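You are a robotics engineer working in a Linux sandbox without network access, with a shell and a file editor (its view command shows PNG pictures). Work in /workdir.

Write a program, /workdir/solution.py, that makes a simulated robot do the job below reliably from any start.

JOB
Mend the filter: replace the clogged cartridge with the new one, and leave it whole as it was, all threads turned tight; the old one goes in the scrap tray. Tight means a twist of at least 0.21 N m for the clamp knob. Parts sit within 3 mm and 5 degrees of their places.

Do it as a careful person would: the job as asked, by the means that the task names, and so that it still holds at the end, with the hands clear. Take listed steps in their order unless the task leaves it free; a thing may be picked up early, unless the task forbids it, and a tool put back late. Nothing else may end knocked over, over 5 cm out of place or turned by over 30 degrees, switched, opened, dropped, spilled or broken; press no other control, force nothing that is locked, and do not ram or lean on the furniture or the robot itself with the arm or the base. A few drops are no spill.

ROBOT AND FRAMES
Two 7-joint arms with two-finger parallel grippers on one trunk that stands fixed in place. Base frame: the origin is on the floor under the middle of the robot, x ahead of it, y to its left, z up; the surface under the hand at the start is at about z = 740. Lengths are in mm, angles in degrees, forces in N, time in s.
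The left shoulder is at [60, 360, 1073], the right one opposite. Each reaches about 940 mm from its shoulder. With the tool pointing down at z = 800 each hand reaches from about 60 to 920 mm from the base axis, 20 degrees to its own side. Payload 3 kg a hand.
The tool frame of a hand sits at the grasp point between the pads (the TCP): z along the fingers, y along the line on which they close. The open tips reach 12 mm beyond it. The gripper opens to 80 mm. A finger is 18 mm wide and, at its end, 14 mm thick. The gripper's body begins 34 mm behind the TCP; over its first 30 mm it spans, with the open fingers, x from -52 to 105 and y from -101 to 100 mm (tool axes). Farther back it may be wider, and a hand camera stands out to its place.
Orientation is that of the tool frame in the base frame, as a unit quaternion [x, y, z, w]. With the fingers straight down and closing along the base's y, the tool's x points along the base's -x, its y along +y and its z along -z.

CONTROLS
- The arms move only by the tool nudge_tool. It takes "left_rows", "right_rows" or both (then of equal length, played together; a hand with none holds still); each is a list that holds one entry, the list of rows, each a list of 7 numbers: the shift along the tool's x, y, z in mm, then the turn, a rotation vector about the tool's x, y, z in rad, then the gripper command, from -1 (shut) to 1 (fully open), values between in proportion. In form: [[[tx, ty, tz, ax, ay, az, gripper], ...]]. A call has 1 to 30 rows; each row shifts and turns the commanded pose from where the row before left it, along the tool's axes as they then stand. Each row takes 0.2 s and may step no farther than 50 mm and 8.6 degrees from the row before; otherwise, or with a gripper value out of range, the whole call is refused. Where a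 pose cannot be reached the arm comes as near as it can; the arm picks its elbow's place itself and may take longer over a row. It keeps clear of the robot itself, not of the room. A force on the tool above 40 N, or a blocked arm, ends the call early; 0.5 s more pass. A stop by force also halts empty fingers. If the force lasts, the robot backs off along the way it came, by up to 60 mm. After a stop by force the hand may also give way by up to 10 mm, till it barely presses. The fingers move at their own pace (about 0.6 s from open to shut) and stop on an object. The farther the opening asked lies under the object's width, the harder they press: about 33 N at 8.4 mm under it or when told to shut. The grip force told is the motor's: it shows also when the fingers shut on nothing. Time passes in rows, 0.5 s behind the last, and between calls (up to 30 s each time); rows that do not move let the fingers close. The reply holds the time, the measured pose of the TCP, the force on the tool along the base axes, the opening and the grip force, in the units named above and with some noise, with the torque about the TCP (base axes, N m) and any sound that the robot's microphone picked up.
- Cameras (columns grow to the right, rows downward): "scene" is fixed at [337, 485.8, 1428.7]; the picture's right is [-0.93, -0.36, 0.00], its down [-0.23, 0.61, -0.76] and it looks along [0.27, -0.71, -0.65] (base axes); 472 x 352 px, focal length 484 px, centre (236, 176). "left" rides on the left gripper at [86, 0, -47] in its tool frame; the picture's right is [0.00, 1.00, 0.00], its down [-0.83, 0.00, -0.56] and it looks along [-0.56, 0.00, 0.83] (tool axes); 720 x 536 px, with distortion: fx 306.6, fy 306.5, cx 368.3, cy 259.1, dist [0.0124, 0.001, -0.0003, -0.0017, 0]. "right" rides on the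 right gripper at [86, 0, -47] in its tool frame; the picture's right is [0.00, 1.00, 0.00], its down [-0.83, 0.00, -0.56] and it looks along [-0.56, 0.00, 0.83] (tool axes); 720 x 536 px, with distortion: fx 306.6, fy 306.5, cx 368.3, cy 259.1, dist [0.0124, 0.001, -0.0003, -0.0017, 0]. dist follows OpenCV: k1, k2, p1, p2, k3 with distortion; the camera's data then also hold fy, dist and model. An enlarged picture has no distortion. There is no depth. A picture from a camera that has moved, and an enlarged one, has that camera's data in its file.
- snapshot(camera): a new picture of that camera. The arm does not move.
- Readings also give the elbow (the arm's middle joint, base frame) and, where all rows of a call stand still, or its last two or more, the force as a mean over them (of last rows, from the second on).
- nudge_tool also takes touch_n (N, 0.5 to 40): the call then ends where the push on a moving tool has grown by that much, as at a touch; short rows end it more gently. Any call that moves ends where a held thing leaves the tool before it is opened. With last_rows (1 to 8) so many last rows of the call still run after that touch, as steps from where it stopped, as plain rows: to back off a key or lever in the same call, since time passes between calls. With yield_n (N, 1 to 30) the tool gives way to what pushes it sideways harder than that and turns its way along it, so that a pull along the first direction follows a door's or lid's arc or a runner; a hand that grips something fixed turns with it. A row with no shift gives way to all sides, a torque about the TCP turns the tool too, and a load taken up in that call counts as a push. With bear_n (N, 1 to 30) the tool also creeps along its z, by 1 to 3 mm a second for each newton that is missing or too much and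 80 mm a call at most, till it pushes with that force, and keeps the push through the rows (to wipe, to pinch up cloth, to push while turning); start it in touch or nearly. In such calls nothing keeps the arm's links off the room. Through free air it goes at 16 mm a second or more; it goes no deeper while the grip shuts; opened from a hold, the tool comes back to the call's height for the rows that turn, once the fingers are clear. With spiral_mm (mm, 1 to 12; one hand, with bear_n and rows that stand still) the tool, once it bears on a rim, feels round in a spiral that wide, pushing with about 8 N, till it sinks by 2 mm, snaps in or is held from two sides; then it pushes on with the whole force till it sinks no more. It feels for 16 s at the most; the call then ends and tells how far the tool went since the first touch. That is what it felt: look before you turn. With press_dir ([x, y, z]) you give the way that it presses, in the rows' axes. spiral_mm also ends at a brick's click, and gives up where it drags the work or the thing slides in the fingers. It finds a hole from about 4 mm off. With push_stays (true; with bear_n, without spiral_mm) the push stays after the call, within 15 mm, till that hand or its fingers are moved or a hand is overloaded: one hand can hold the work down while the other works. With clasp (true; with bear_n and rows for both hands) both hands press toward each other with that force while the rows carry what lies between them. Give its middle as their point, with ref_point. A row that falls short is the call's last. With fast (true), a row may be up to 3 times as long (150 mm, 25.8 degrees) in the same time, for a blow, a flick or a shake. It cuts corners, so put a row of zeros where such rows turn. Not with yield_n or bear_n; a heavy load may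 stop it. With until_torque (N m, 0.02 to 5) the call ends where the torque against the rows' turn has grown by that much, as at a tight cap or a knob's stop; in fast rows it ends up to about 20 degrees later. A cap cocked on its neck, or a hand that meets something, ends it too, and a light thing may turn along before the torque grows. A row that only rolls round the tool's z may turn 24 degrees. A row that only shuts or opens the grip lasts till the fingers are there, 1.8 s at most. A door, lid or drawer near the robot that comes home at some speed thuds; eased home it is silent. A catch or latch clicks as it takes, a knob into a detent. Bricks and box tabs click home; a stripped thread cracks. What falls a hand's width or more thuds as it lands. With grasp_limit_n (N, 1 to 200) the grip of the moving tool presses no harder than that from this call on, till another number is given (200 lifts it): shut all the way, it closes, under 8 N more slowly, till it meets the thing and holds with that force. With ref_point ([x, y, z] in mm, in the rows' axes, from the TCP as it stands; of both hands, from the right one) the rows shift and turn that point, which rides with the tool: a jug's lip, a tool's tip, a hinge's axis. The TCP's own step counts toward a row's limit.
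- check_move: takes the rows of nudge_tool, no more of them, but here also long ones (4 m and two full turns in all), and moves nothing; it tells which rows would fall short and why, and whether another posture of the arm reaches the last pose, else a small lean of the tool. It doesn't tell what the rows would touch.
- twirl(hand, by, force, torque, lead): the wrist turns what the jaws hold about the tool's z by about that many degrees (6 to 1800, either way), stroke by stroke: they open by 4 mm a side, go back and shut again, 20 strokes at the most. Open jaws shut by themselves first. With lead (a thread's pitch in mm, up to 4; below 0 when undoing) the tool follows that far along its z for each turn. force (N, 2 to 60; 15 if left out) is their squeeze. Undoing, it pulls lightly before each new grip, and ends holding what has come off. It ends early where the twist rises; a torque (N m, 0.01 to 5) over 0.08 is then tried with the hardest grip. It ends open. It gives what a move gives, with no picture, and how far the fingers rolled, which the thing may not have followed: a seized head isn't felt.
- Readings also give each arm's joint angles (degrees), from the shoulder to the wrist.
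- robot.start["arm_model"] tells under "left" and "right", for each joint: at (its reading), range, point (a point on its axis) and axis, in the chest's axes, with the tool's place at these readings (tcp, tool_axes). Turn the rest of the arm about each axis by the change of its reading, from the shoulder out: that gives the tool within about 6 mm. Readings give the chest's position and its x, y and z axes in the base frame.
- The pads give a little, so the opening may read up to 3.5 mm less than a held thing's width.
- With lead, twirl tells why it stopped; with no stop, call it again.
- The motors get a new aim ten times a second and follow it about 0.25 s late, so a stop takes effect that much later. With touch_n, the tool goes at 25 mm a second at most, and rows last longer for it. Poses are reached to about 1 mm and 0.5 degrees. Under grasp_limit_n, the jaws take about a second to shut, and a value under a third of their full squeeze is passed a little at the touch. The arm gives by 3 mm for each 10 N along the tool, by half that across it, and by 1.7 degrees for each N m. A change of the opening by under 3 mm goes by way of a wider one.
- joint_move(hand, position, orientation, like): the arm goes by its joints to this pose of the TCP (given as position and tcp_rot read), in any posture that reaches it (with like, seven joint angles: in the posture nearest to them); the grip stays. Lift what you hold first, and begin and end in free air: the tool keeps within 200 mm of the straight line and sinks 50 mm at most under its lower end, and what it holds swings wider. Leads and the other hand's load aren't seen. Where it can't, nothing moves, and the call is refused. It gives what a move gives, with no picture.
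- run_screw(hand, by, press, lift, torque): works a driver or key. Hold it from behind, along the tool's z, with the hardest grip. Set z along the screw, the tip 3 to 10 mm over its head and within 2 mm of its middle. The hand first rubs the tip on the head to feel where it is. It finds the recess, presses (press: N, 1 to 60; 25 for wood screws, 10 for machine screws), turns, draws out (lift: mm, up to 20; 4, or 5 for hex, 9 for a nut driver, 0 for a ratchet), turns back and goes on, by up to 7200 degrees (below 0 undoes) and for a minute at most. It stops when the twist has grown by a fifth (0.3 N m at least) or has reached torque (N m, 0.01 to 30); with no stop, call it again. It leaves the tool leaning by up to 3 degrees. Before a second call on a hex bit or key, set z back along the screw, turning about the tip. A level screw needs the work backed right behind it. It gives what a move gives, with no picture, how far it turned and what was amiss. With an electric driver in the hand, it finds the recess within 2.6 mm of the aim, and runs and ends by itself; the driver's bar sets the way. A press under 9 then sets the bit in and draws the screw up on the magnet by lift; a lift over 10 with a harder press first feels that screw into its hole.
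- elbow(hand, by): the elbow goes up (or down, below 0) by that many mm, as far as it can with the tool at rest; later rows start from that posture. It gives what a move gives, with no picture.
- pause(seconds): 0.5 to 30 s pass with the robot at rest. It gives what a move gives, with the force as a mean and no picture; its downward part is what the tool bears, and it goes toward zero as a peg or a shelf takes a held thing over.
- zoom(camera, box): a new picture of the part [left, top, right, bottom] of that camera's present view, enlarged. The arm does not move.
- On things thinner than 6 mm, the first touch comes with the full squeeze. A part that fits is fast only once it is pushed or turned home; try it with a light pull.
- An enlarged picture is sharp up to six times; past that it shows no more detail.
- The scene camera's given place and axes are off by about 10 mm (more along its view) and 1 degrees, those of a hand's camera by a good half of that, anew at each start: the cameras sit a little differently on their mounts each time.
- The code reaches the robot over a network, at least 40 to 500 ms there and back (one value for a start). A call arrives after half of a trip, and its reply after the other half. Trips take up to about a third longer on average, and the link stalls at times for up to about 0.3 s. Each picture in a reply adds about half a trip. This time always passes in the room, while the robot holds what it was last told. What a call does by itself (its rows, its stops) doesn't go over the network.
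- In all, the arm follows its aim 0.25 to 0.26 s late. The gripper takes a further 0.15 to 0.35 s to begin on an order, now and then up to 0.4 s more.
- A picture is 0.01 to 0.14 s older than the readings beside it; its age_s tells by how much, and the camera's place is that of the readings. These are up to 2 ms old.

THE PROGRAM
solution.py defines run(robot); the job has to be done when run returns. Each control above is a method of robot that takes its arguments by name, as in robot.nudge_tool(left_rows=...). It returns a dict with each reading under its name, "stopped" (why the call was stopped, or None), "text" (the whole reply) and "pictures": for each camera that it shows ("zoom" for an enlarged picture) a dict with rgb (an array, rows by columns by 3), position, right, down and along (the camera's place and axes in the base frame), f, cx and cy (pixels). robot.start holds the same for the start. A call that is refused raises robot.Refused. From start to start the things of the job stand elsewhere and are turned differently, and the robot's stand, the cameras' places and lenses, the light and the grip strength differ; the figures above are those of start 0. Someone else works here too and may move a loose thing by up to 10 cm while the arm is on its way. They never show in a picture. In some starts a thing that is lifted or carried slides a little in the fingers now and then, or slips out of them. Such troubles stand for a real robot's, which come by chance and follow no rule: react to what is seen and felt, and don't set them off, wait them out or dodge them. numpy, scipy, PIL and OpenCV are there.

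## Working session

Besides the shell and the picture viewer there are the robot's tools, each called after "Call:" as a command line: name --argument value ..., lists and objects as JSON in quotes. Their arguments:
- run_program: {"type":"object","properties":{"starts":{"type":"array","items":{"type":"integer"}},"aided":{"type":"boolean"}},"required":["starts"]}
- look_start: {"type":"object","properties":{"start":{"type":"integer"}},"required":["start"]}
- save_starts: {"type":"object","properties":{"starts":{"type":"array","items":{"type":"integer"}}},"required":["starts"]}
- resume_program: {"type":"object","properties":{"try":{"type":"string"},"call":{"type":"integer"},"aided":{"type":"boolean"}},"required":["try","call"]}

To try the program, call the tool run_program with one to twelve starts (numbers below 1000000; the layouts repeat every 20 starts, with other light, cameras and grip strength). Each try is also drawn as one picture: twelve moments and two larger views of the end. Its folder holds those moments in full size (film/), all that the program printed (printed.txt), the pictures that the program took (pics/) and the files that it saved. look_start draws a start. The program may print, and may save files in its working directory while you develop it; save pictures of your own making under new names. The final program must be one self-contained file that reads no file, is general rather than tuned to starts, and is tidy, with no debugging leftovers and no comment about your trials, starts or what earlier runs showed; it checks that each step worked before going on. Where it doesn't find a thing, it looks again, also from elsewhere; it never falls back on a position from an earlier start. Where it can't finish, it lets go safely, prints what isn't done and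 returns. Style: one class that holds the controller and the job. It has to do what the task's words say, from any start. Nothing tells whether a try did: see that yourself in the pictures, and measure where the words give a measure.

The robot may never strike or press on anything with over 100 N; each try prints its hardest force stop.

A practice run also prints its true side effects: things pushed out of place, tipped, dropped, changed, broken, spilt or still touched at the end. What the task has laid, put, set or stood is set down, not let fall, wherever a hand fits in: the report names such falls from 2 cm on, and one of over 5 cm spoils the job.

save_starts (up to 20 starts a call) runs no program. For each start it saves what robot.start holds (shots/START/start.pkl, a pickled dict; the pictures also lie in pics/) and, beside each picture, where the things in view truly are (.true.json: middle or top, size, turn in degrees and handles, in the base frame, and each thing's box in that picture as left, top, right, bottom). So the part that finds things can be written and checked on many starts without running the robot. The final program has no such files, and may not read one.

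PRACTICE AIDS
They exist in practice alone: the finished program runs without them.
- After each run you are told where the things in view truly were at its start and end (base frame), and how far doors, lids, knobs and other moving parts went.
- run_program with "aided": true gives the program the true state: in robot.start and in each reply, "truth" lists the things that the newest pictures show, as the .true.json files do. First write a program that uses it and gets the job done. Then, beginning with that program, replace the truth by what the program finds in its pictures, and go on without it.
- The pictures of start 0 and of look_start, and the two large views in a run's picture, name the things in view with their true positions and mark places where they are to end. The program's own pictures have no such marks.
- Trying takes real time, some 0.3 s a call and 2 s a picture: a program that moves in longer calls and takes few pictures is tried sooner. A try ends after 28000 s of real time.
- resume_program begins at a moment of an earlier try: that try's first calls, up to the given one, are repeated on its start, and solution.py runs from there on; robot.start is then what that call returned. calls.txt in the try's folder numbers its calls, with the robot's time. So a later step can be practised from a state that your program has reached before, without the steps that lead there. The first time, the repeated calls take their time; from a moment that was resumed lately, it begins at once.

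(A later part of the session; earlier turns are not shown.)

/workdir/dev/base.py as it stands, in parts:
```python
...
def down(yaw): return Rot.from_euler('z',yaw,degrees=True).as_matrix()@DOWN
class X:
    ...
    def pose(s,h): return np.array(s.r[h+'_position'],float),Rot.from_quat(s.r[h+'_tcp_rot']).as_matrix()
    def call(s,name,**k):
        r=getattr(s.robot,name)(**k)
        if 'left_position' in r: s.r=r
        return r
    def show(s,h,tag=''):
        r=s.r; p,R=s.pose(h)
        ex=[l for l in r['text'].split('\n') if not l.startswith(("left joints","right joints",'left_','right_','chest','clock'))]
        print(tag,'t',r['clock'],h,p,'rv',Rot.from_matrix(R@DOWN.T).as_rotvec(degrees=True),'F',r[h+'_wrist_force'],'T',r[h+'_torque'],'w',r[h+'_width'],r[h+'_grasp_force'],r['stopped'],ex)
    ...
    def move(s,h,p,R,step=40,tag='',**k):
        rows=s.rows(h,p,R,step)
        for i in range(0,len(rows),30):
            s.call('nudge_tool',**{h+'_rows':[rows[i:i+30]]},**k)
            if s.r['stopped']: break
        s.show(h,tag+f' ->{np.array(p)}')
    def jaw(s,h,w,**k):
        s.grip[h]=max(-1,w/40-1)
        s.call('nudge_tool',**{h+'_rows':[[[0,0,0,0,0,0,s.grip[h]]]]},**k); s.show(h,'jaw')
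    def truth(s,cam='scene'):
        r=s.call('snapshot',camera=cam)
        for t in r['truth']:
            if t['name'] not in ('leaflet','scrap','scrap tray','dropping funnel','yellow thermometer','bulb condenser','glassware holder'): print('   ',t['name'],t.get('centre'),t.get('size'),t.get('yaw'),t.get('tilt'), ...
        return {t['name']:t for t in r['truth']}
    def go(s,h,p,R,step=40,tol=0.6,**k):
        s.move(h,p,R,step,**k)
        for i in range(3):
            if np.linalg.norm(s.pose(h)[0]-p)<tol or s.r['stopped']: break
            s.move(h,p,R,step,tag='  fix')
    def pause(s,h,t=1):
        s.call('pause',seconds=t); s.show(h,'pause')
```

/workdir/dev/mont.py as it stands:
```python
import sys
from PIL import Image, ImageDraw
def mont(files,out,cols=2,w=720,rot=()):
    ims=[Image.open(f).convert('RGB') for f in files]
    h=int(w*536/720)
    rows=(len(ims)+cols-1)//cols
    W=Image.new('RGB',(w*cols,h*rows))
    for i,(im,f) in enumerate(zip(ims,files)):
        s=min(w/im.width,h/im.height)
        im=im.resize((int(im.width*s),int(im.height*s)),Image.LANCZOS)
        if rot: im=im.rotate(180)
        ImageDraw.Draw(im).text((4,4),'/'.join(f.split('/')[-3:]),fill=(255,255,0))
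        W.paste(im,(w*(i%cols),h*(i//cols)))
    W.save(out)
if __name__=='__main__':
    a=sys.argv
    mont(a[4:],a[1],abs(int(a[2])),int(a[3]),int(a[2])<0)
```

```bash
cd /workdir; for d in $(ls -d runs/* | tail -3); do echo $d; cut -c1-200 $d/printed.txt | grep -v "new cart\|hood\|hose\|fix"| tail -22; done
```

```text
runs/005_start0
jaw t 6.3 right [ 634.1 -102.3  938.9] rv [-0.12 -0.12 22.96] F [-0.1, -0.1, -0.1] T [0.0, 0.0, -0.01] w 49.8 0.1 None []
 ->[636. -99. 903.] t 7.9 right [634.9 -96.8 903.3] rv [ 0.35  0.   22.96] F [-0.2, -0.4, -0.7] T [-0.01, -0.01, 0.01] w 49.8 0.1 None []
jaw t 13.8 right [636.3 -98.9 903.3] rv [ 0.35  0.   23.43] F [0.1, 0.5, -0.8] T [0.0, -0.01, -0.02] w 32.1 32.8 None []
pause t 16.8 right [636.3 -98.8 903.3] rv [ 0.58 -0.12 23.54] F [0.2, -0.3, 0.8] T [0.17, 0.0, 0.0] w 32.1 33.3 None []
bear t 20.0 right [637.1 -98.3 903.3] rv [ 0.46 -0.92 23.43] F [-7.9, -4.4, 28.9] T [0.04, -0.05, 0.0] w 32.1 33.4 None []
turn t 21.5 right [637.8 -95.8 902.9] rv [ 0.57 -0.92 15.4 ] F [-5.0, 1.4, 27.5] T [-0.02, -0.12, 0.23] w 32.1 32.7 None []
turn t 23.0 right [638.2 -95.8 902.6] rv [ 0.34 -1.03  7.57] F [-5.0, 1.1, 29.8] T [-0.13, -0.1, 0.08] w 32.1 32.9 None []
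turn t 24.4 right [639.1 -95.7 902.3] rv [ 0.34 -1.03 -0.34] F [-2.4, 2.3, 28.2] T [-0.06, 0.05, 0.25] w 32.1 33.0 None []
turn t 25.9 right [639.6 -95.9 902.1] rv [ 0.46 -1.03 -8.15] F [-2.2, 1.2, 30.4] T [-0.03, 0.02, 0.29] w 32.2 32.8 None []
mean torque [-0.03  0.01  0.11]
    filter base [639.0, -96.0, 817.0] [90.0, 90.0, 155.0] -105.0 0 [740.0, 895.0]
    clamp knob [639.0, -96.0, 897.0] [33.0, 33.0, 28.0] -129.0 0 [883.0, 911.0]
turn t 37.5 right [639.5 -96.2 901.7] rv [  0.8   -1.15 -16.1 ] F [0.9, 0.7, 30.0] T [-0.1, 0.0, 0.35] w 32.2 32.6 None []
turn t 38.9 right [640.  -96.9 901. ] rv [  0.69  -1.15 -24.01] F [-0.2, -0.3, 29.1] T [-0.07, 0.04, 0.4] w 32.2 32.8 None []
turn t 40.5 right [639.6 -97.4 900.6] rv [  0.93  -0.93 -32.16] F [-1.8, -1.3, 29.8] T [-0.02, 0.0, 0.34] w 31.7 32.7 None []
turn t 42.1 right [639.6 -97.1 900.1] rv [  0.94  -0.82 -40.24] F [-1.9, -1.4, 29.7] T [-0.07, 0.02, 0.42] w 32.1 33.0 None []
mean torque [-0.05  0.03  0.11]
    filter base [639.0, -97.0, 817.0] [90.0, 90.0, 155.0] -123.0 0 [740.0, 895.0]
    clamp knob [639.0, -97.0, 897.0] [33.0, 33.0, 28.0] -157.0 0 [883.0, 911.0]
turn t 54.0 right [639.3 -97.5 897.7] rv [  1.09  -0.48 -64.17] F [-0.3, -0.6, 25.8] T [-0.05, -0.03, 0.51] w 31.9 33.5 None []
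    filter base [639.0, -97.0, 817.0] [90.0, 90.0, 155.0] -140.0 0 [740.0, 895.0]
    clamp knob [639.0, -97.0, 897.0] [33.0, 33.0, 28.0] -174.0 0 [883.0, 911.0]
runs/005_start2
jaw t 6.0 left [583.1 178.9 940.4] rv [ 0.   0.  10.1] F [1.0, 0.1, 0.9] T [0.02, -0.03, -0.02] w 50.0 0.0 None []
 ->[584. 180. 903.] t 7.2 left [584.9 180.4 903.1] rv [-0.11  0.    9.98] F [0.1, -0.3, 0.2] T [0.03, 0.02, -0.02] w 50.0 0.1 None []
jaw t 11.1 left [584.  179.7 902.8] rv [-0.11  0.    9.98] F [-0.9, 1.2, -0.8] T [-0.16, 0.0, 0.0] w 31.7 32.0 None []
pause t 13.7 left [584.  179.6 902.8] rv [-0.11  0.    9.98] F [-0.1, 0.9, -0.8] T [-0.11, -0.04, 0.02] w 31.7 32.2 None []
bear t 16.3 left [585.3 179.5 902.9] rv [ 0.  -0.8 10.1] F [-7.5, 6.6, 30.2] T [0.03, 0.02, -0.02] w 31.7 32.2 None []
turn t 17.3 left [587.7 180.3 902.3] rv [-0.11 -0.69  2.29] F [-2.4, 7.1, 29.0] T [-0.06, -0.05, 0.1] w 31.7 32.0 None []
turn t 18.4 left [588.4 179.9 901.9] rv [ 0.   -0.92 -5.62] F [-1.4, 4.7, 29.7] T [-0.06, -0.08, 0.2] w 31.7 31.8 None []
turn t 19.4 left [588.5 179.8 901.9] rv [  0.    -0.8  -13.44] F [-0.7, 4.3, 29.4] T [-0.03, -0.01, 0.28] w 31.7 32.4 None []
turn t 20.4 left [588.8 179.5 901.9] rv [  0.23  -0.92 -21.56] F [2.7, 1.4, 28.9] T [0.01, -0.06, 0.31] w 31.7 32.9 None []
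mean torque [ 0.01 -0.04  0.11]
    filter base [589.0, 179.0, 817.0] [90.0, 90.0, 155.0] -118.0 0 [740.0, 895.0]
    clamp knob [589.0, 179.0, 897.0] [33.0, 33.0, 28.0] -142.0 0 [883.0, 911.0]
turn t 28.1 left [588.1 177.4 901.5] rv [  0.12  -0.81 -29.43] F [-1.3, -1.0, 30.9] T [0.0, -0.01, 0.27] w 31.7 31.9 None []
turn t 29.1 left [588.2 177.5 901.4] rv [  0.23  -0.7  -37.2 ] F [-1.0, -0.1, 29.9] T [-0.04, -0.05, 0.35] w 31.7 31.8 None []
turn t 30.1 left [588.4 177.8 901.1] rv [  0.35  -1.06 -45.43] F [1.7, -2.0, 26.7] T [-0.01, -0.13, 0.43] w 31.7 32.5 None []
turn t 31.1 left [588.3 178.  900.8] rv [  0.36  -0.83 -53.23] F [1.0, 2.2, 32.0] T [-0.16, 0.05, 0.33] w 32.1 31.8 None []
mean torque [-0.07  0.05  0.12]
    filter base [588.0, 178.0, 817.0] [90.0, 90.0, 155.0] -139.0 0 [740.0, 895.0]
    clamp knob [588.0, 178.0, 897.0] [33.0, 33.0, 28.0] -172.0 0 [883.0, 911.0]
turn t 39.1 left [587.9 177.6 900. ] rv [  0.37  -0.62 -77.66] F [-1.1, -0.4, 29.2] T [-0.06, 0.04, 0.31] w 32.1 31.8 None []
    filter base [588.0, 177.0, 817.0] [90.0, 90.0, 155.0] -162.0 0 [740.0, 895.0]
    clamp knob [588.0, 177.0, 897.0] [33.0, 33.0, 28.0] 165.0 0 [883.0, 911.0]
runs/005_start7
jaw t 4.9 left [543.4  63.5 940.9] rv [-0.12 -0.12 55.95] F [-0.3, 0.0, 0.5] T [-0.03, 0.03, -0.03] w 50.2 0.0 None []
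 ->[543.  64. 903.] t 6.0 left [542.8  64.7 901.9] rv [-0.12  0.   55.95] F [0.3, 0.3, 0.5] T [-0.01, 0.01, 0.02] w 50.2 0.0 None []
jaw t 7.9 left [543.   63.7 903.1] rv [ 0.24 -0.12 55.95] F [0.1, 0.2, 0.0] T [0.04, -0.08, 0.03] w 32.5 29.8 None []
pause t 10.4 left [543.   63.7 903.1] rv [ 0.24 -0.12 55.95] F [0.1, 0.7, 0.4] T [-0.03, -0.01, -0.01] w 32.5 29.7 None []
bear t 13.0 left [543.6  63.2 903. ] rv [-0.12 -0.24 55.95] F [-8.6, 5.9, 29.0] T [0.09, 0.16, 0.02] w 32.5 29.9 None []
turn t 13.9 left [545.3  63.5 902.7] rv [-0.47 -0.24 48.41] F [-3.5, 4.8, 27.9] T [0.03, 0.11, 0.12] w 32.5 29.9 None []
turn t 14.9 left [546.6  62.9 902.4] rv [-0.59 -0.47 40.49] F [-2.4, 4.0, 29.8] T [0.03, 0.04, 0.1] w 32.5 29.9 None []
turn t 15.8 left [546.9  62.7 902.1] rv [-0.58 -0.35 32.63] F [-0.3, 2.6, 27.7] T [0.04, 0.09, 0.21] w 32.5 30.2 None []
turn t 16.8 left [546.4  62.6 901.4] rv [-0.23 -0.35 24.6 ] F [-0.9, 1.4, 29.5] T [0.04, 0.04, 0.22] w 32.1 29.9 None []
mean torque [0.09 0.07 0.06]
    filter base [546.0, 62.0, 817.0] [90.0, 90.0, 155.0] -129.0 0 [740.0, 895.0]
    clamp knob [546.0, 62.0, 897.0] [33.0, 33.0, 28.0] -151.0 0 [883.0, 911.0]
turn t 24.1 left [546.5  62.4 899.5] rv [-0.58 -0.58 16.79] F [-0.1, 0.8, 28.1] T [-0.01, 0.01, 0.25] w 31.7 30.1 None []
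turn t 25.1 left [546.6  62.1 899. ] rv [-0.34 -0.57  8.72] F [-0.3, 2.1, 28.5] T [-0.09, 0.01, 0.39] w 31.7 30.3 None []
turn t 26.1 left [546.5  61.4 898.3] rv [-0.34 -0.57  0.69] F [-1.2, -0.1, 30.9] T [0.0, 0.05, 0.34] w 31.7 30.5 None []
turn t 27.0 left [546.8  61.6 897.6] rv [-0.23 -0.69 -7.34] F [-1.8, -1.4, 28.7] T [-0.09, 0.02, 0.34] w 32.1 29.6 None []
mean torque [-0.    0.    0.14]
    filter base [547.0, 62.0, 817.0] [90.0, 90.0, 155.0] -142.0 0 [740.0, 895.0]
    clamp knob [547.0, 62.0, 897.0] [33.0, 33.0, 28.0] -173.0 0 [883.0, 911.0]
turn t 34.6 left [546.5  61.8 895.3] rv [ -0.12  -0.35 -31.32] F [-1.4, 0.1, 29.8] T [0.04, 0.07, 0.36] w 31.9 30.6 None []
    filter base [547.0, 62.0, 817.0] [90.0, 90.0, 155.0] -158.0 0 [740.0, 895.0]
    clamp knob [547.0, 62.0, 897.0] [33.0, 33.0, 28.0] 170.0 0 [883.0, 911.0]
```

```bash
cd /workdir; cat dev/base.py > solution.py; cat >> solution.py <<'E'
def run(robot):
    x=X(robot)
    x.move('right',[480,-170,1000],down(0))
    R=Rot.from_euler('x',-56,degrees=True).as_matrix()@down(-90)
    x.move('left',[480,250,1090],down(-90))
    x.move('left',[480,230,1060],R)
    print(x.r['text'])
    x.call('snapshot',camera='left'); x.call('zoom',camera='left',box=[218,147,518,371])
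    x.call('snapshot',camera='scene')
    x.move('right',[480,-170,1000],down(-90))
    x.call('zoom',camera='left',box=[218,147,518,371]); print(x.r['text'])
    x.jaw('right',20)
    x.call('zoom',camera='left',box=[293,240,443,352])
    x.move('right',[480,-170,1000],down(0))
    x.call('zoom',camera='left',box=[293,240,443,352])
    x.call('zoom',camera='right',box=[200,300,540,536])
E
```

```text
(no output)
```

Call:
run_program --starts '[0]' --aided true

```text
start 0: the program ran to its end; ended at 23 s after 13 calls; force stops 0; side effects: none; picture: runs/006_start0/film.png
truly, at the start (base frame, mm): filter base middle [636.0, -99.0, 817.0], turned -97.0 degrees; new cartridge middle [590.0, 101.0, 770.0], turned 17.0 degrees; filter hood middle [636.0, -99.0, 839.0], turned -97.0 degrees; clamp knob middle [636.0, -99.0, 897.0], turned -97.0 degrees; scrap top [565.0, -255.0, 744.0], turned -90.0 degrees; dropping funnel middle [552.0, -500.0, 846.0], turned -90.0 degrees; scrap tray middle [565.0, -255.0, 754.0], turned -90.0 degrees; yellow thermometer middle [630.0, -500.0, 861.0], turned -90.0 degrees; bulb condenser middle [716.0, -500.0, 850.0], turned -90.0 degrees; glassware holder middle [630.0, -500.0, 782.0], turned -90.0 degrees; leaflet middle [840.0, -16.0, 873.0], turned -88.0 degrees
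truly, at the end (base frame, mm): filter base middle [636.0, -99.0, 817.0], turned -97.0 degrees; new cartridge middle [590.0, 101.0, 770.0], turned 17.0 degrees; filter hood middle [636.0, -99.0, 839.0], turned -97.0 degrees; clamp knob middle [636.0, -99.0, 897.0], turned -97.0 degrees; scrap top [565.0, -255.0, 744.0], turned -90.0 degrees; scrap tray middle [565.0, -255.0, 754.0], turned -90.0 degrees; dropping funnel middle [552.0, -500.0, 846.0], turned -90.0 degrees; yellow thermometer middle [630.0, -500.0, 861.0], turned -90.0 degrees; leaflet middle [840.0, -16.0, 873.0], turned -88.0 degrees; bulb condenser middle [716.0, -500.0, 850.0], turned -90.0 degrees; glassware holder middle [630.0, -500.0, 782.0], turned -90.0 degrees
 ->[ 480 -170 1000] t 1.6 right [ 480.3 -169.5 1001.5] rv [-0.11  0.    0.  ] F [-0.1, -0.2, 0.5] T [-0.01, 0.0, 0.01] w 80.3 0.1 None []
 ->[ 480  250 1090] t 5.1 left [ 479.9  248.4 1090.4] rv [ -0.25  -0.25 -90.08] F [-0.8, -0.5, -0.1] T [-0.01, 0.0, 0.0] w 80.3 0.0 None []
 ->[ 480  230 1060] t 7.6 left [ 479.9  232.  1058.6] rv [-43.27 -43.53 -82.46] F [-0.2, -0.7, -0.2] T [-0.04, -0.01, 0.01] w 80.3 0.1 None []
clock: 7.6
left_position: [479.9, 232.0, 1058.6]
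left_tcp_rot: [0.627, 0.624, -0.329, 0.331]
left_wrist_force: [-0.2, -0.7, -0.2]
left_torque: [-0.04, -0.01, 0.01]
left_width: 80.3
left_grasp_force: 0.1
left_joint angles: [34.5, -18.3, -34.6, 145.4, 53.7, 62.1, -120.9]
left_elbow: [56.5, 419.3, 1392.5]
right_position: [480.3, -169.8, 1002.3]
right_tcp_rot: [0.0, 1.0, 0.0, 0.0]
right_wrist_force: [0.4, -0.6, 0.8]
right_torque: [0.0, 0.0, -0.01]
right_width: 80.3
right_grasp_force: 0.2
right_joint angles: [10.2, -9.8, 14.1, 140.4, 3.1, 49.2, 22.0]
right_elbow: [80.3, -334.9, 1397.6]
left joints allow a turn about the tool's z of: [160.0, -240.0]
chest position: [0.0, -0.1, 1072.9]
chest axes: [[1.0, 0.0, 0.0], [0.0, 1.0, 0.0001], [0.0, -0.0001, 1.0]]
 ->[ 480 -170 1000] t 13.6 right [ 479.4 -170.5  998.1] rv [ -0.13  -0.13 -89.92] F [0.4, 0.8, 0.4] T [0.02, 0.0, 0.0] w 80.3 0.0 None []
clock: 13.6
left_position: [479.7, 232.0, 1059.6]
left_tcp_rot: [0.627, 0.624, -0.329, 0.331]
left_wrist_force: [-0.8, -0.4, 0.6]
left_torque: [-0.01, 0.03, 0.04]
left_width: 80.3
left_grasp_force: 0.0
left_joint angles: [34.5, -18.3, -34.5, 145.4, 53.5, 62.1, -120.7]
left_elbow: [56.5, 419.3, 1392.5]
right_position: [479.4, -170.5, 998.1]
right_tcp_rot: [0.707, 0.708, -0.001, 0.001]
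right_wrist_force: [0.4, 0.8, 0.4]
right_torque: [0.02, 0.0, 0.0]
right_width: 80.3
right_grasp_force: 0.0
right_joint angles: [2.5, -10.0, 21.7, 140.8, 4.7, 48.7, 110.7]
right_elbow: [81.4, -328.9, 1395.5]
right joints allow a turn about the tool's z of: [10.0, -320.0]
chest position: [0.0, 0.0, 1072.9]
chest axes: [[1.0, 0.0, 0.0001], [0.0, 1.0, 0.0], [-0.0001, 0.0, 1.0]]
jaw t 16.4 right [ 479.3 -170.6  998.1] rv [ -0.13  -0.13 -89.92] F [-0.5, 0.5, -0.2] T [0.0, -0.05, -0.01] w 20.0 0.1 None []
 ->[ 480 -170 1000] t 20.7 right [ 480.6 -169.5 1000.1] rv [ 0.11  0.   -0.11] F [-0.7, 0.5, -0.5] T [-0.01, -0.02, 0.02] w 20.0 0.0 None []
```

```bash
cd /workdir; d=$(ls -d runs/* | tail -1); ls $d/pics/*.png; python3 dev/mont.py dev/m.png -2 900 $(ls $d/pics/*zoom*.png | head -4); cat $d/pics/*zoom*.json; grep -- "->" $d/printed.txt
```

```text
runs/006_start0/pics/000_left.png
runs/006_start0/pics/000_right.png
runs/006_start0/pics/000_scene.png
runs/006_start0/pics/005_left.png
runs/006_start0/pics/006_zoom.png
runs/006_start0/pics/007_scene.png
runs/006_start0/pics/009_zoom.png
runs/006_start0/pics/012_zoom.png
runs/006_start0/pics/014_zoom.png
runs/006_start0/pics/015_zoom.png
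{"position": [480.9, 319.6, 1015.9], "right": [1.0, -0.0007, 0.0028], "down": [-0.0028, -0.0038, 1.0], "along": [-0.0007, -1.0, -0.0038], "f": 738.2, "cx": 359.7, "cy": 270.1, "age_s": 0.042}{"position": [480.9, 319.5, 1016.0], "right": [1.0, -0.0007, 0.0029], "down": [-0.0029, -0.0038, 1.0], "along": [-0.0007, -1.0, -0.0038], "f": 738.2, "cx": 359.7, "cy": 270.1, "age_s": 0.024}{"position": [480.9, 319.6, 1015.9], "right": [1.0, -0.0007, 0.0028], "down": [-0.0028, -0.0039, 1.0], "along": [-0.0007, -1.0, -0.0039], "f": 1473.3, "cx": 360.9, "cy": 92.8, "age_s": 0.055}{"position": [481.0, 319.6, 1015.9], "right": [1.0, -0.0006, 0.0028], "down": [-0.0028, -0.0039, 1.0], "along": [-0.0006, -1.0, -0.0039], "f": 1473.3, "cx": 360.9, "cy": 92.8, "age_s": 0.053}{"position": [395.1, -169.1, 1047.4], "right": [0.0034, 1.0, 0.0028], "down": [0.8268, -0.0043, 0.5626], "along": [0.5626, 0.0005, -0.8268], "f": 651.9, "cx": 355.2, "cy": -46.5, "age_s": 0.038} ->[ 480 -170 1000] t 1.6 right [ 480.3 -169.5 1001.5] rv [-0.11  0.    0.  ] F [-0.1, -0.2, 0.5] T [-0.01, 0.0, 0.01] w 80.3 0.1 None []
 ->[ 480  250 1090] t 5.1 left [ 479.9  248.4 1090.4] rv [ -0.25  -0.25 -90.08] F [-0.8, -0.5, -0.1] T [-0.01, 0.0, 0.0] w 80.3 0.0 None []
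 ->[ 480  230 1060] t 7.6 left [ 479.9  232.  1058.6] rv [-43.27 -43.53 -82.46] F [-0.2, -0.7, -0.2] T [-0.04, -0.01, 0.01] w 80.3 0.1 None []
 ->[ 480 -170 1000] t 13.6 right [ 479.4 -170.5  998.1] rv [ -0.13  -0.13 -89.92] F [0.4, 0.8, 0.4] T [0.02, 0.0, 0.0] w 80.3 0.0 None []
 ->[ 480 -170 1000] t 20.7 right [ 480.6 -169.5 1000.1] rv [ 0.11  0.   -0.11] F [-0.7, 0.5, -0.5] T [-0.01, -0.02, 0.02] w 20.0 0.0 None []
```

View /workdir/dev/m.png

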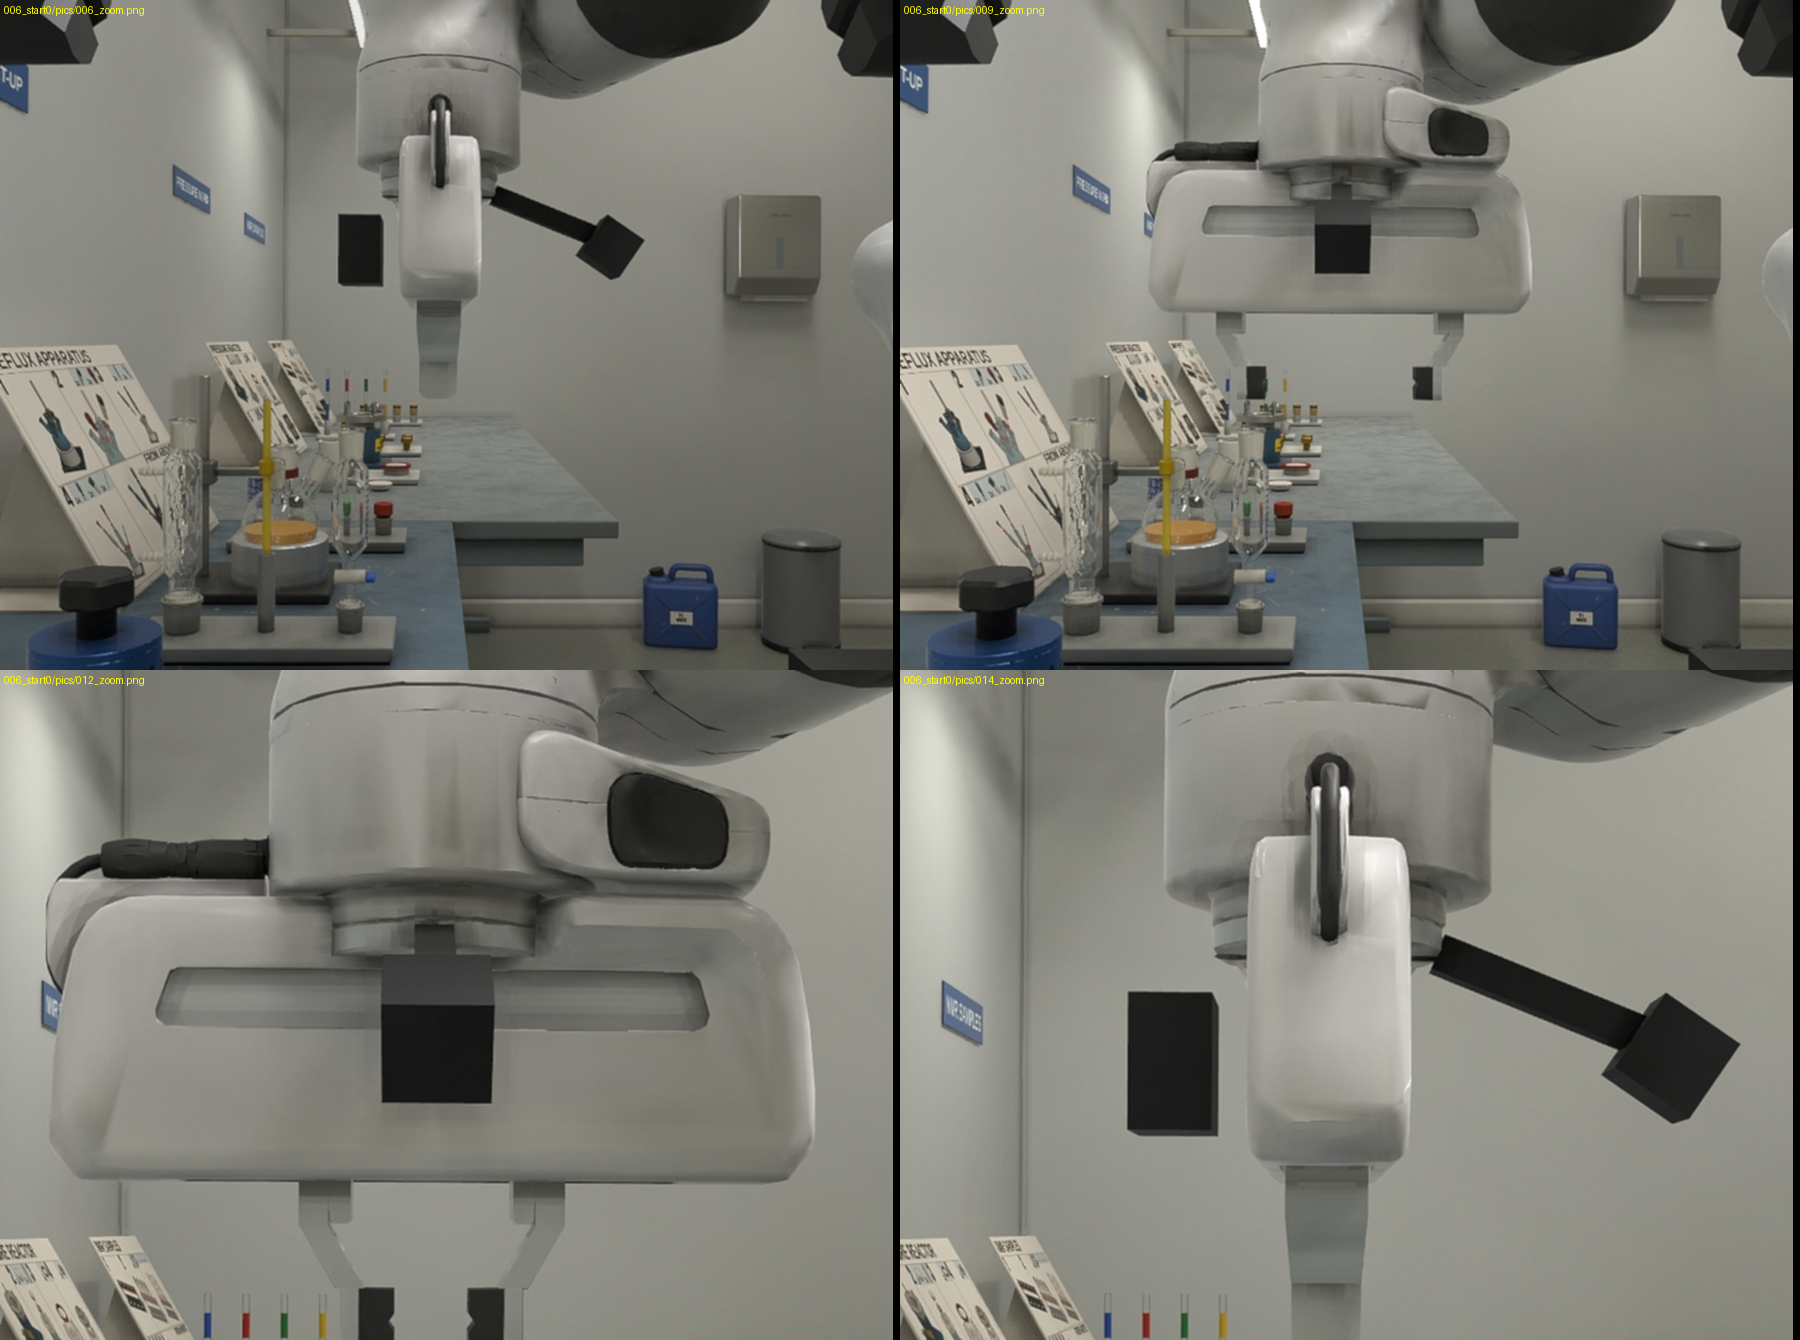

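```bash
cd /workdir; cat dev/base.py > solution.py; cat >> solution.py <<'E'
def run(robot):
    x=X(robot); T={t['name']:t for t in robot.start['truth']}
    c=np.array(T['clamp knob']['centre']); h='right'; o='left'
    Rl=Rot.from_euler('x',-30,degrees=True).as_matrix()@down(-90)
    x.move('left',[600,250,1090],down(-90))
    x.move('left',[620,180,950],Rl)
    yaw=-37
    x.move(h,[c[0],c[1],940],down(yaw))
    x.jaw(h,50)
    x.go(h,[c[0],c[1],903],down(yaw),15)
    x.jaw(h,0)
    R=h+'_rows'
    x.call('nudge_tool',**{R:[[[0,0,0,0,0,0,-1]]*2+[[0,0,0,0,0,-0.14,-1]]*5]},bear_n=15); x.show(h,'bear')
    x.truth('left')
    for i in range(12):
        x.call('twirl',hand=h,by=-360,lead=-1.0,force=15); x.show(h,'twirl'); 
        x.truth('left')
        if x.r[h+'_grasp_force']>5: break
    print(x.r['text'])
E
```

```text
(no output)
```

Call:
run_program --starts '[0]' --aided true

```text
start 0: the program ran to its end; ended at 250 s after 25 calls; force stops 0; side effects: mf knob is still touched; picture: runs/007_start0/film.png
truly, at the start (base frame, mm): filter base middle [636.0, -99.0, 817.0], turned -97.0 degrees; new cartridge middle [590.0, 101.0, 770.0], turned 17.0 degrees; filter hood middle [636.0, -99.0, 839.0], turned -97.0 degrees; clamp knob middle [636.0, -99.0, 897.0], turned -97.0 degrees; scrap top [565.0, -255.0, 744.0], turned -90.0 degrees; dropping funnel middle [552.0, -500.0, 846.0], turned -90.0 degrees; scrap tray middle [565.0, -255.0, 754.0], turned -90.0 degrees; yellow thermometer middle [630.0, -500.0, 861.0], turned -90.0 degrees; bulb condenser middle [716.0, -500.0, 850.0], turned -90.0 degrees; glassware holder middle [630.0, -500.0, 782.0], turned -90.0 degrees; leaflet middle [840.0, -16.0, 873.0], turned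 -88.0 degrees
truly, at the end (base frame, mm): filter base middle [635.0, -102.0, 817.0], turned 12.0 degrees; new cartridge middle [590.0, 101.0, 770.0], turned 17.0 degrees; filter hood middle [636.0, -101.0, 839.0], turned 12.0 degrees; clamp knob middle [635.0, -101.0, 908.0], turned -172.0 degrees; leaflet middle [840.0, -16.0, 873.0], turned -88.0 degrees; scrap tray middle [565.0, -255.0, 754.0], turned -90.0 degrees; yellow thermometer middle [630.0, -500.0, 861.0], turned -90.0 degrees; bulb condenser middle [716.0, -500.0, 850.0], turned -90.0 degrees; dropping funnel middle [552.0, -500.0, 846.0], turned -90.0 degrees; glassware holder middle [630.0, -500.0, 782.0], turned -90.0 degrees
7.0, -101.0, 839.0] [58.0, 58.0, 88.0] -41.0 0 [795.0, 883.0]
    clamp knob [637.0, -101.0, 901.0] [33.0, 33.0, 28.0] -53.0 0 [887.0, 915.0]
twirl t 191.5 right [ 633.9 -100.8  907.1] rv [  -1.23   -0.   -175.52] F [-0.8, 0.5, 0.2] T [-0.02, 0.0, 0.02] w 49.0 0.1 None ['fingers rolled: -360.0', 'strokes: 3']
    filter base [637.0, -101.0, 817.0] [90.0, 90.0, 155.0] -10.0 0 [740.0, 895.0]
    new cartridge [590.0, 101.0, 770.0] [42.0, 42.0, 60.0] 17.0 0 [740.0, 800.0]
    filter hood [637.0, -101.0, 839.0] [58.0, 58.0, 88.0] -10.0 0 [795.0, 883.0]
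    clamp knob [637.0, -101.0, 902.0] [33.0, 33.0, 28.0] -53.0 0 [888.0, 916.0]
twirl t 228.0 right [ 634.4 -101.9  908.4] rv [  -1.23   -1.05 -175.29] F [0.7, -0.2, -0.6] T [-0.02, -0.02, 0.01] w 49.0 0.0 None ['fingers rolled: -360.0', 'strokes: 3']
    filter base [635.0, -102.0, 817.0] [90.0, 90.0, 155.0] 8.0 0 [740.0, 895.0]
    new cartridge [590.0, 101.0, 770.0] [42.0, 42.0, 60.0] 17.0 0 [740.0, 800.0]
    filter hood [636.0, -102.0, 839.0] [58.0, 58.0, 88.0] 8.0 0 [795.0, 883.0]
    clamp knob [635.0, -102.0, 903.0] [33.0, 33.0, 28.0] -52.0 0 [889.0, 917.0]
twirl t 248.9 right [ 635.3 -101.4  913.8] rv [  -0.95   -0.55 -114.91] F [0.3, 0.4, -0.9] T [0.0, 0.02, -0.01] w 32.3 12.8 it has come off its thread and is still held ['fingers rolled: -240.0', 'strokes: 2', 'stopped: it has come off its thread and is still held']
    filter base [635.0, -102.0, 817.0] [90.0, 90.0, 155.0] 12.0 0 [740.0, 895.0]
    new cartridge [590.0, 101.0, 770.0] [42.0, 42.0, 60.0] 17.0 0 [740.0, 800.0]
    filter hood [636.0, -101.0, 839.0] [58.0, 58.0, 88.0] 12.0 0 [795.0, 883.0]
    clamp knob [635.0, -101.0, 908.0] [33.0, 33.0, 28.0] -172.0 2 [893.0, 923.0]
clock: 248.9
left_position: [617.6, 181.7, 949.2]
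left_tcp_rot: [0.683, 0.684, -0.18, 0.183]
left_wrist_force: [0.1, 0.0, 0.1]
left_torque: [0.02, 0.01, 0.01]
left_width: 80.3
left_grasp_force: 0.1
left_joint angles: [9.5, 14.0, 2.5, 121.7, 41.7, 45.5, -108.2]
left_elbow: [215.5, 332.2, 1358.4]
right_position: [635.3, -101.4, 913.8]
right_tcp_rot: [0.843, 0.538, -0.007, 0.004]
right_wrist_force: [0.3, 0.4, -0.9]
right_torque: [0.0, 0.02, -0.01]
right_width: 32.3
right_grasp_force: 12.8
right_joint angles: [-18.1, 35.1, 47.5, 106.6, -32.6, 53.5, -200.3]
right_elbow: [294.7, -371.2, 1298.7]
chest position: [0.0, 0.0, 1072.9]
chest axes: [[1.0, 0.0, 0.0], [0.0, 1.0, 0.0], [0.0, 0.0, 1.0]]
fingers rolled: -240.0
strokes: 2
stopped: it has come off its thread and is still held
```

```bash
cd /workdir; for d in $(ls -d runs/* | tail -1); do echo $d; cut -c1-400 $d/printed.txt | grep -v "new cart\|hood\|hose\|fix"| head -50; done
```

```text
runs/007_start0
 ->[ 600  250 1090] t 3.2 left [ 601.3  248.9 1089.9] rv [ -0.13   0.13 -90.  ] F [0.4, -0.8, -0.1] T [-0.02, -0.01, 0.0] w 80.3 0.1 None []
 ->[620 180 950] t 5.0 left [618.1 182.1 949.8] rv [-23.12 -23.51 -87.87] F [-0.6, 0.2, 0.2] T [0.02, -0.03, 0.04] w 80.3 0.0 None []
 ->[636. -99. 940.] t 7.5 right [636.2 -99.1 939.1] rv [ -0.35   0.12 -37.45] F [0.3, -0.5, 1.3] T [0.0, -0.01, 0.0] w 80.3 0.2 None []
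jaw t 9.1 right [636.  -99.4 939.2] rv [ -0.23   0.12 -37.2 ] F [-0.4, 0.6, -0.2] T [0.03, -0.01, -0.02] w 49.8 0.0 None []
 ->[636. -99. 903.] t 10.8 right [636.8 -98.5 902.1] rv [  0.    -0.23 -36.72] F [-0.3, -0.4, -0.1] T [0.04, -0.01, -0.02] w 49.8 0.1 None []
jaw t 16.7 right [636.3 -99.2 902.6] rv [ -0.35   0.12 -37.3 ] F [-0.1, -0.1, -0.1] T [0.05, -0.02, -0.03] w 31.9 33.1 None []
bear t 19.3 right [637.3 -99.3 902.6] rv [-0.23 -0.34  2.75] F [-3.4, -1.9, 16.9] T [-0.11, -0.08, -0.06] w 31.9 33.3 None []
    filter base [637.0, -99.0, 818.0] [90.0, 90.0, 155.0] -96.0 0 [740.0, 895.0]
    clamp knob [637.0, -99.0, 897.0] [33.0, 33.0, 28.0] -57.0 0 [883.0, 911.0]
twirl t 45.6 right [ 635.4 -100.4  903.3] rv [   0.18   -0.18 -176.79] F [-0.2, 0.1, -0.1] T [-0.01, -0.05, 0.05] w 49.2 0.0 None ['fingers rolled: -360.0', 'strokes: 3']
    filter base [636.0, -100.0, 817.0] [90.0, 90.0, 155.0] -90.0 0 [740.0, 895.0]
    clamp knob [636.0, -100.0, 898.0] [33.0, 33.0, 28.0] -56.0 0 [884.0, 912.0]
twirl t 82.1 right [634.9 -98.5 904.1] rv [   0.35   -0.   -176.45] F [-0.2, 0.8, 0.2] T [-0.02, 0.01, 0.01] w 50.6 0.0 None ['fingers rolled: -360.0', 'strokes: 3']
    filter base [635.0, -99.0, 817.0] [90.0, 90.0, 155.0] -75.0 0 [740.0, 895.0]
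    clamp knob [635.0, -99.0, 899.0] [33.0, 33.0, 28.0] -55.0 0 [885.0, 913.0]
twirl t 118.9 right [634.9 -99.5 904.9] rv [  -0.35    1.06 -176.33] F [0.1, -0.5, 0.6] T [0.0, -0.01, -0.02] w 50.6 0.1 None ['fingers rolled: -360.0', 'strokes: 3']
    filter base [636.0, -99.0, 817.0] [90.0, 90.0, 155.0] -65.0 0 [740.0, 895.0]
    clamp knob [636.0, -99.0, 900.0] [33.0, 33.0, 28.0] -54.0 0 [886.0, 914.0]
twirl t 155.2 right [ 634.8 -101.   905.7] rv [  -0.7     0.35 -175.87] F [0.8, 0.7, -0.5] T [0.02, -0.02, 0.07] w 49.0 0.0 None ['fingers rolled: -360.0', 'strokes: 3']
    filter base [637.0, -101.0, 817.0] [90.0, 90.0, 155.0] -41.0 0 [740.0, 895.0]
    clamp knob [637.0, -101.0, 901.0] [33.0, 33.0, 28.0] -53.0 0 [887.0, 915.0]
twirl t 191.5 right [ 633.9 -100.8  907.1] rv [  -1.23   -0.   -175.52] F [-0.8, 0.5, 0.2] T [-0.02, 0.0, 0.02] w 49.0 0.1 None ['fingers rolled: -360.0', 'strokes: 3']
    filter base [637.0, -101.0, 817.0] [90.0, 90.0, 155.0] -10.0 0 [740.0, 895.0]
    clamp knob [637.0, -101.0, 902.0] [33.0, 33.0, 28.0] -53.0 0 [888.0, 916.0]
twirl t 228.0 right [ 634.4 -101.9  908.4] rv [  -1.23   -1.05 -175.29] F [0.7, -0.2, -0.6] T [-0.02, -0.02, 0.01] w 49.0 0.0 None ['fingers rolled: -360.0', 'strokes: 3']
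    filter base [635.0, -102.0, 817.0] [90.0, 90.0, 155.0] 8.0 0 [740.0, 895.0]
    clamp knob [635.0, -102.0, 903.0] [33.0, 33.0, 28.0] -52.0 0 [889.0, 917.0]
twirl t 248.9 right [ 635.3 -101.4  913.8] rv [  -0.95   -0.55 -114.91] F [0.3, 0.4, -0.9] T [0.0, 0.02, -0.01] w 32.3 12.8 it has come off its thread and is still held ['fingers rolled: -240.0', 'strokes: 2', 'stopped: it has come off its thread and is still held']
    filter base [635.0, -102.0, 817.0] [90.0, 90.0, 155.0] 12.0 0 [740.0, 895.0]
    clamp knob [635.0, -101.0, 908.0] [33.0, 33.0, 28.0] -172.0 2 [893.0, 923.0]
clock: 248.9
left_position: [617.6, 181.7, 949.2]
left_tcp_rot: [0.683, 0.684, -0.18, 0.183]
left_wrist_force: [0.1, 0.0, 0.1]
left_torque: [0.02, 0.01, 0.01]
left_width: 80.3
left_grasp_force: 0.1
left_joint angles: [9.5, 14.0, 2.5, 121.7, 41.7, 45.5, -108.2]
left_elbow: [215.5, 332.2, 1358.4]
right_position: [635.3, -101.4, 913.8]
right_tcp_rot: [0.843, 0.538, -0.007, 0.004]
right_wrist_force: [0.3, 0.4, -0.9]
right_torque: [0.0, 0.02, -0.01]
right_width: 32.3
right_grasp_force: 12.8
right_joint angles: [-18.1, 35.1, 47.5, 106.6, -32.6, 53.5, -200.3]
right_elbow: [294.7, -371.2, 1298.7]
chest position: [0.0, 0.0, 1072.9]
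chest axes: [[1.0, 0.0, 0.0], [0.0, 1.0, 0.0], [0.0, 0.0, 1.0]]
fingers rolled: -240.0
```

```bash
cd /workdir; tail -3 runs/007_start0/calls.txt; cat dev/base.py > solution.py; cat >> solution.py <<'E'
def run(robot):
    x=X(robot); h='right'
    Rl=Rot.from_euler('x',-48,degrees=True).as_matrix()@down(-90)
    x.move('left',[625,130,945],Rl)
    def side(): x.call('zoom',camera='left',box=[218,120,518,344]); return x.truth('left')
    p,R=x.pose(h)
    x.jaw(h,0,grasp_limit_n=200)
    x.move(h,p+[0,0,25],R,5)
    x.move(h,p+[0,0,25],down(0))
    side(); x.call('snapshot',camera=h); x.pause(h,2)
    x.move(h,[520,-60,950],down(0))
    x.call('snapshot',camera=h)
    x.move(h,[520,-60,775],down(0))
    x.move(h,[520,-60,750],down(0),2,touch_n=3)
    x.jaw(h,80)
    x.move(h,[520,-60,950],down(0))
    T=side(); c=T['filter hood']['centre']
    x.move(h,[c[0],c[1],930],down(0)); x.call('snapshot',camera=h)
    x.go(h,[c[0],c[1],868],down(0),15)
    x.jaw(h,0); x.call('snapshot',camera=h)
    x.move(h,[c[0],c[1],873],down(0),1); x.pause(h)
    x.move(h,[c[0],c[1],885],down(0),3); x.pause(h)
    x.move(h,[c[0],c[1],985],down(0),10); x.pause(h)
    side(); x.call('snapshot',camera=h)
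    x.move(h,[530,30,985],down(0))
    side()
    x.move(h,[530,30,830],down(0))
    x.move(h,[530,30,805],down(0),2,touch_n=3)
    x.jaw(h,80)
    x.move(h,[530,30,950],down(0))
    x.move(h,[c[0],c[1],930],down(0)); x.call('snapshot',camera=h)
    side()
E
```

```text
23 228.6 s snapshot
24 248.9 s twirl
25 249.3 s snapshot
```

Call:
resume_program --try "007_start0" --call 24 --aided true

```text
start 0: the program ran to its end; ended at 347 s after 51 calls; force stops 0; side effects: mf hood is still touched; picture: runs/008_start0/film.png
truly, at the start (base frame, mm): filter base middle [636.0, -99.0, 817.0], turned -97.0 degrees; new cartridge middle [590.0, 101.0, 770.0], turned 17.0 degrees; filter hood middle [636.0, -99.0, 839.0], turned -97.0 degrees; clamp knob middle [636.0, -99.0, 897.0], turned -97.0 degrees; scrap top [565.0, -255.0, 744.0], turned -90.0 degrees; dropping funnel middle [552.0, -500.0, 846.0], turned -90.0 degrees; scrap tray middle [565.0, -255.0, 754.0], turned -90.0 degrees; yellow thermometer middle [630.0, -500.0, 861.0], turned -90.0 degrees; bulb condenser middle [716.0, -500.0, 850.0], turned -90.0 degrees; glassware holder middle [630.0, -500.0, 782.0], turned -90.0 degrees; leaflet middle [840.0, -16.0, 873.0], turned -88.0 degrees
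truly, at the end (base frame, mm): filter base middle [664.0, -99.0, 817.0], turned 59.0 degrees; new cartridge middle [590.0, 101.0, 770.0], turned 17.0 degrees; filter hood middle [664.0, -99.0, 839.0], turned 54.0 degrees; clamp knob middle [610.0, -152.0, 754.0], turned -175.0 degrees; scrap top [565.0, -255.0, 744.0], turned -90.0 degrees; scrap tray middle [565.0, -255.0, 754.0], turned -90.0 degrees; leaflet middle [840.0, -16.0, 873.0], turned -88.0 degrees; dropping funnel middle [552.0, -500.0, 846.0], turned -90.0 degrees; yellow thermometer middle [630.0, -500.0, 861.0], turned -90.0 degrees; bulb condenser middle [716.0, -500.0, 850.0], turned -90.0 degrees; glassware holder middle [630.0, -500.0, 782.0], turned -90.0 degrees
.0, 155.0] 64.0 0 [740.0, 895.0]
    new cartridge [590.0, 101.0, 770.0] [42.0, 42.0, 60.0] 17.0 0 [740.0, 800.0]
    filter hood [653.0, -100.0, 839.0] [58.0, 58.0, 88.0] 59.0 0 [795.0, 883.0]
    clamp knob [610.0, -152.0, 754.0] [33.0, 33.0, 28.0] -175.0 180 [740.0, 768.0]
 ->[530  30 985] t 328.9 right [ 578.9 -108.1  882.1] rv [  2.6   -7.93 -77.59] F [-0.9, -0.5, 0.4] T [-0.01, -0.02, 0.03] w 0.0 24.2 None ['right hand out of reach, approached as far as the arm can: row 1 (row 1: joint 7 at its end (1 is at the shoulder); short by 18.0 mm and 8.0 degrees)']
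    filter base [652.0, -100.0, 817.0] [90.0, 90.0, 155.0] 64.0 0 [740.0, 895.0]
    new cartridge [590.0, 101.0, 770.0] [42.0, 42.0, 60.0] 17.0 0 [740.0, 800.0]
    filter hood [653.0, -100.0, 839.0] [58.0, 58.0, 88.0] 59.0 0 [795.0, 883.0]
    clamp knob [610.0, -152.0, 754.0] [33.0, 33.0, 28.0] -175.0 180 [740.0, 768.0]
 ->[530  30 830] t 331.9 right [ 577.1 -106.5  881.1] rv [  2.72  -7.8  -77.02] F [0.2, 0.2, -0.4] T [-0.02, 0.03, 0.01] w 0.0 24.0 None ['right hand out of reach, approached as far as the arm can: row 1 (row 1: joint 7 at its end (1 is at the shoulder); short by 13.0 mm and 7.0 degrees)']
 ->[530  30 805] t 340.2 right [579.7 -96.  876.6] rv [  4.07 -10.25 -75.18] F [-0.3, 0.4, -0.4] T [0.01, -0.04, -0.01] w 0.0 24.2 None ['right hand out of reach, approached as far as the arm can: row 8 (row 8: joint 7 at its end (1 is at the shoulder); short by 3.0 mm and 2.0 degrees)']
jaw t 342.2 right [580.4 -96.3 876.9] rv [  3.95 -10.12 -75.19] F [0.1, 1.0, -0.2] T [-0.02, 0.03, 0.02] w 80.0 0.0 None []
 ->[530  30 950] t 343.4 right [580.3 -96.3 876.9] rv [  3.95 -10.12 -75.19] F [-0.3, 0.5, 0.0] T [0.0, 0.01, 0.02] w 80.0 0.0 None ['right hand out of reach, approached as far as the arm can: row 1 (row 1: joint 7 at its end (1 is at the shoulder); short by 16.0 mm and 8.0 degrees)']
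 ->[ 653. -100.  930.] t 344.6 right [580.3 -96.3 876.9] rv [  3.95 -10.12 -75.19] F [0.3, -0.1, 0.0] T [0.01, -0.02, 0.0] w 80.0 0.1 None ['right hand out of reach, approached as far as the arm can: row 1 (row 1: joint 7 at its end (1 is at the shoulder); short by 9.0 mm and 8.0 degrees)']
    filter base [664.0, -99.0, 817.0] [90.0, 90.0, 155.0] 59.0 0 [740.0, 895.0]
    new cartridge [590.0, 101.0, 770.0] [42.0, 42.0, 60.0] 17.0 0 [740.0, 800.0]
    filter hood [664.0, -99.0, 839.0] [58.0, 58.0, 88.0] 54.0 0 [795.0, 883.0]
    clamp knob [610.0, -152.0, 754.0] [33.0, 33.0, 28.0] -175.0 180 [740.0, 768.0]
```

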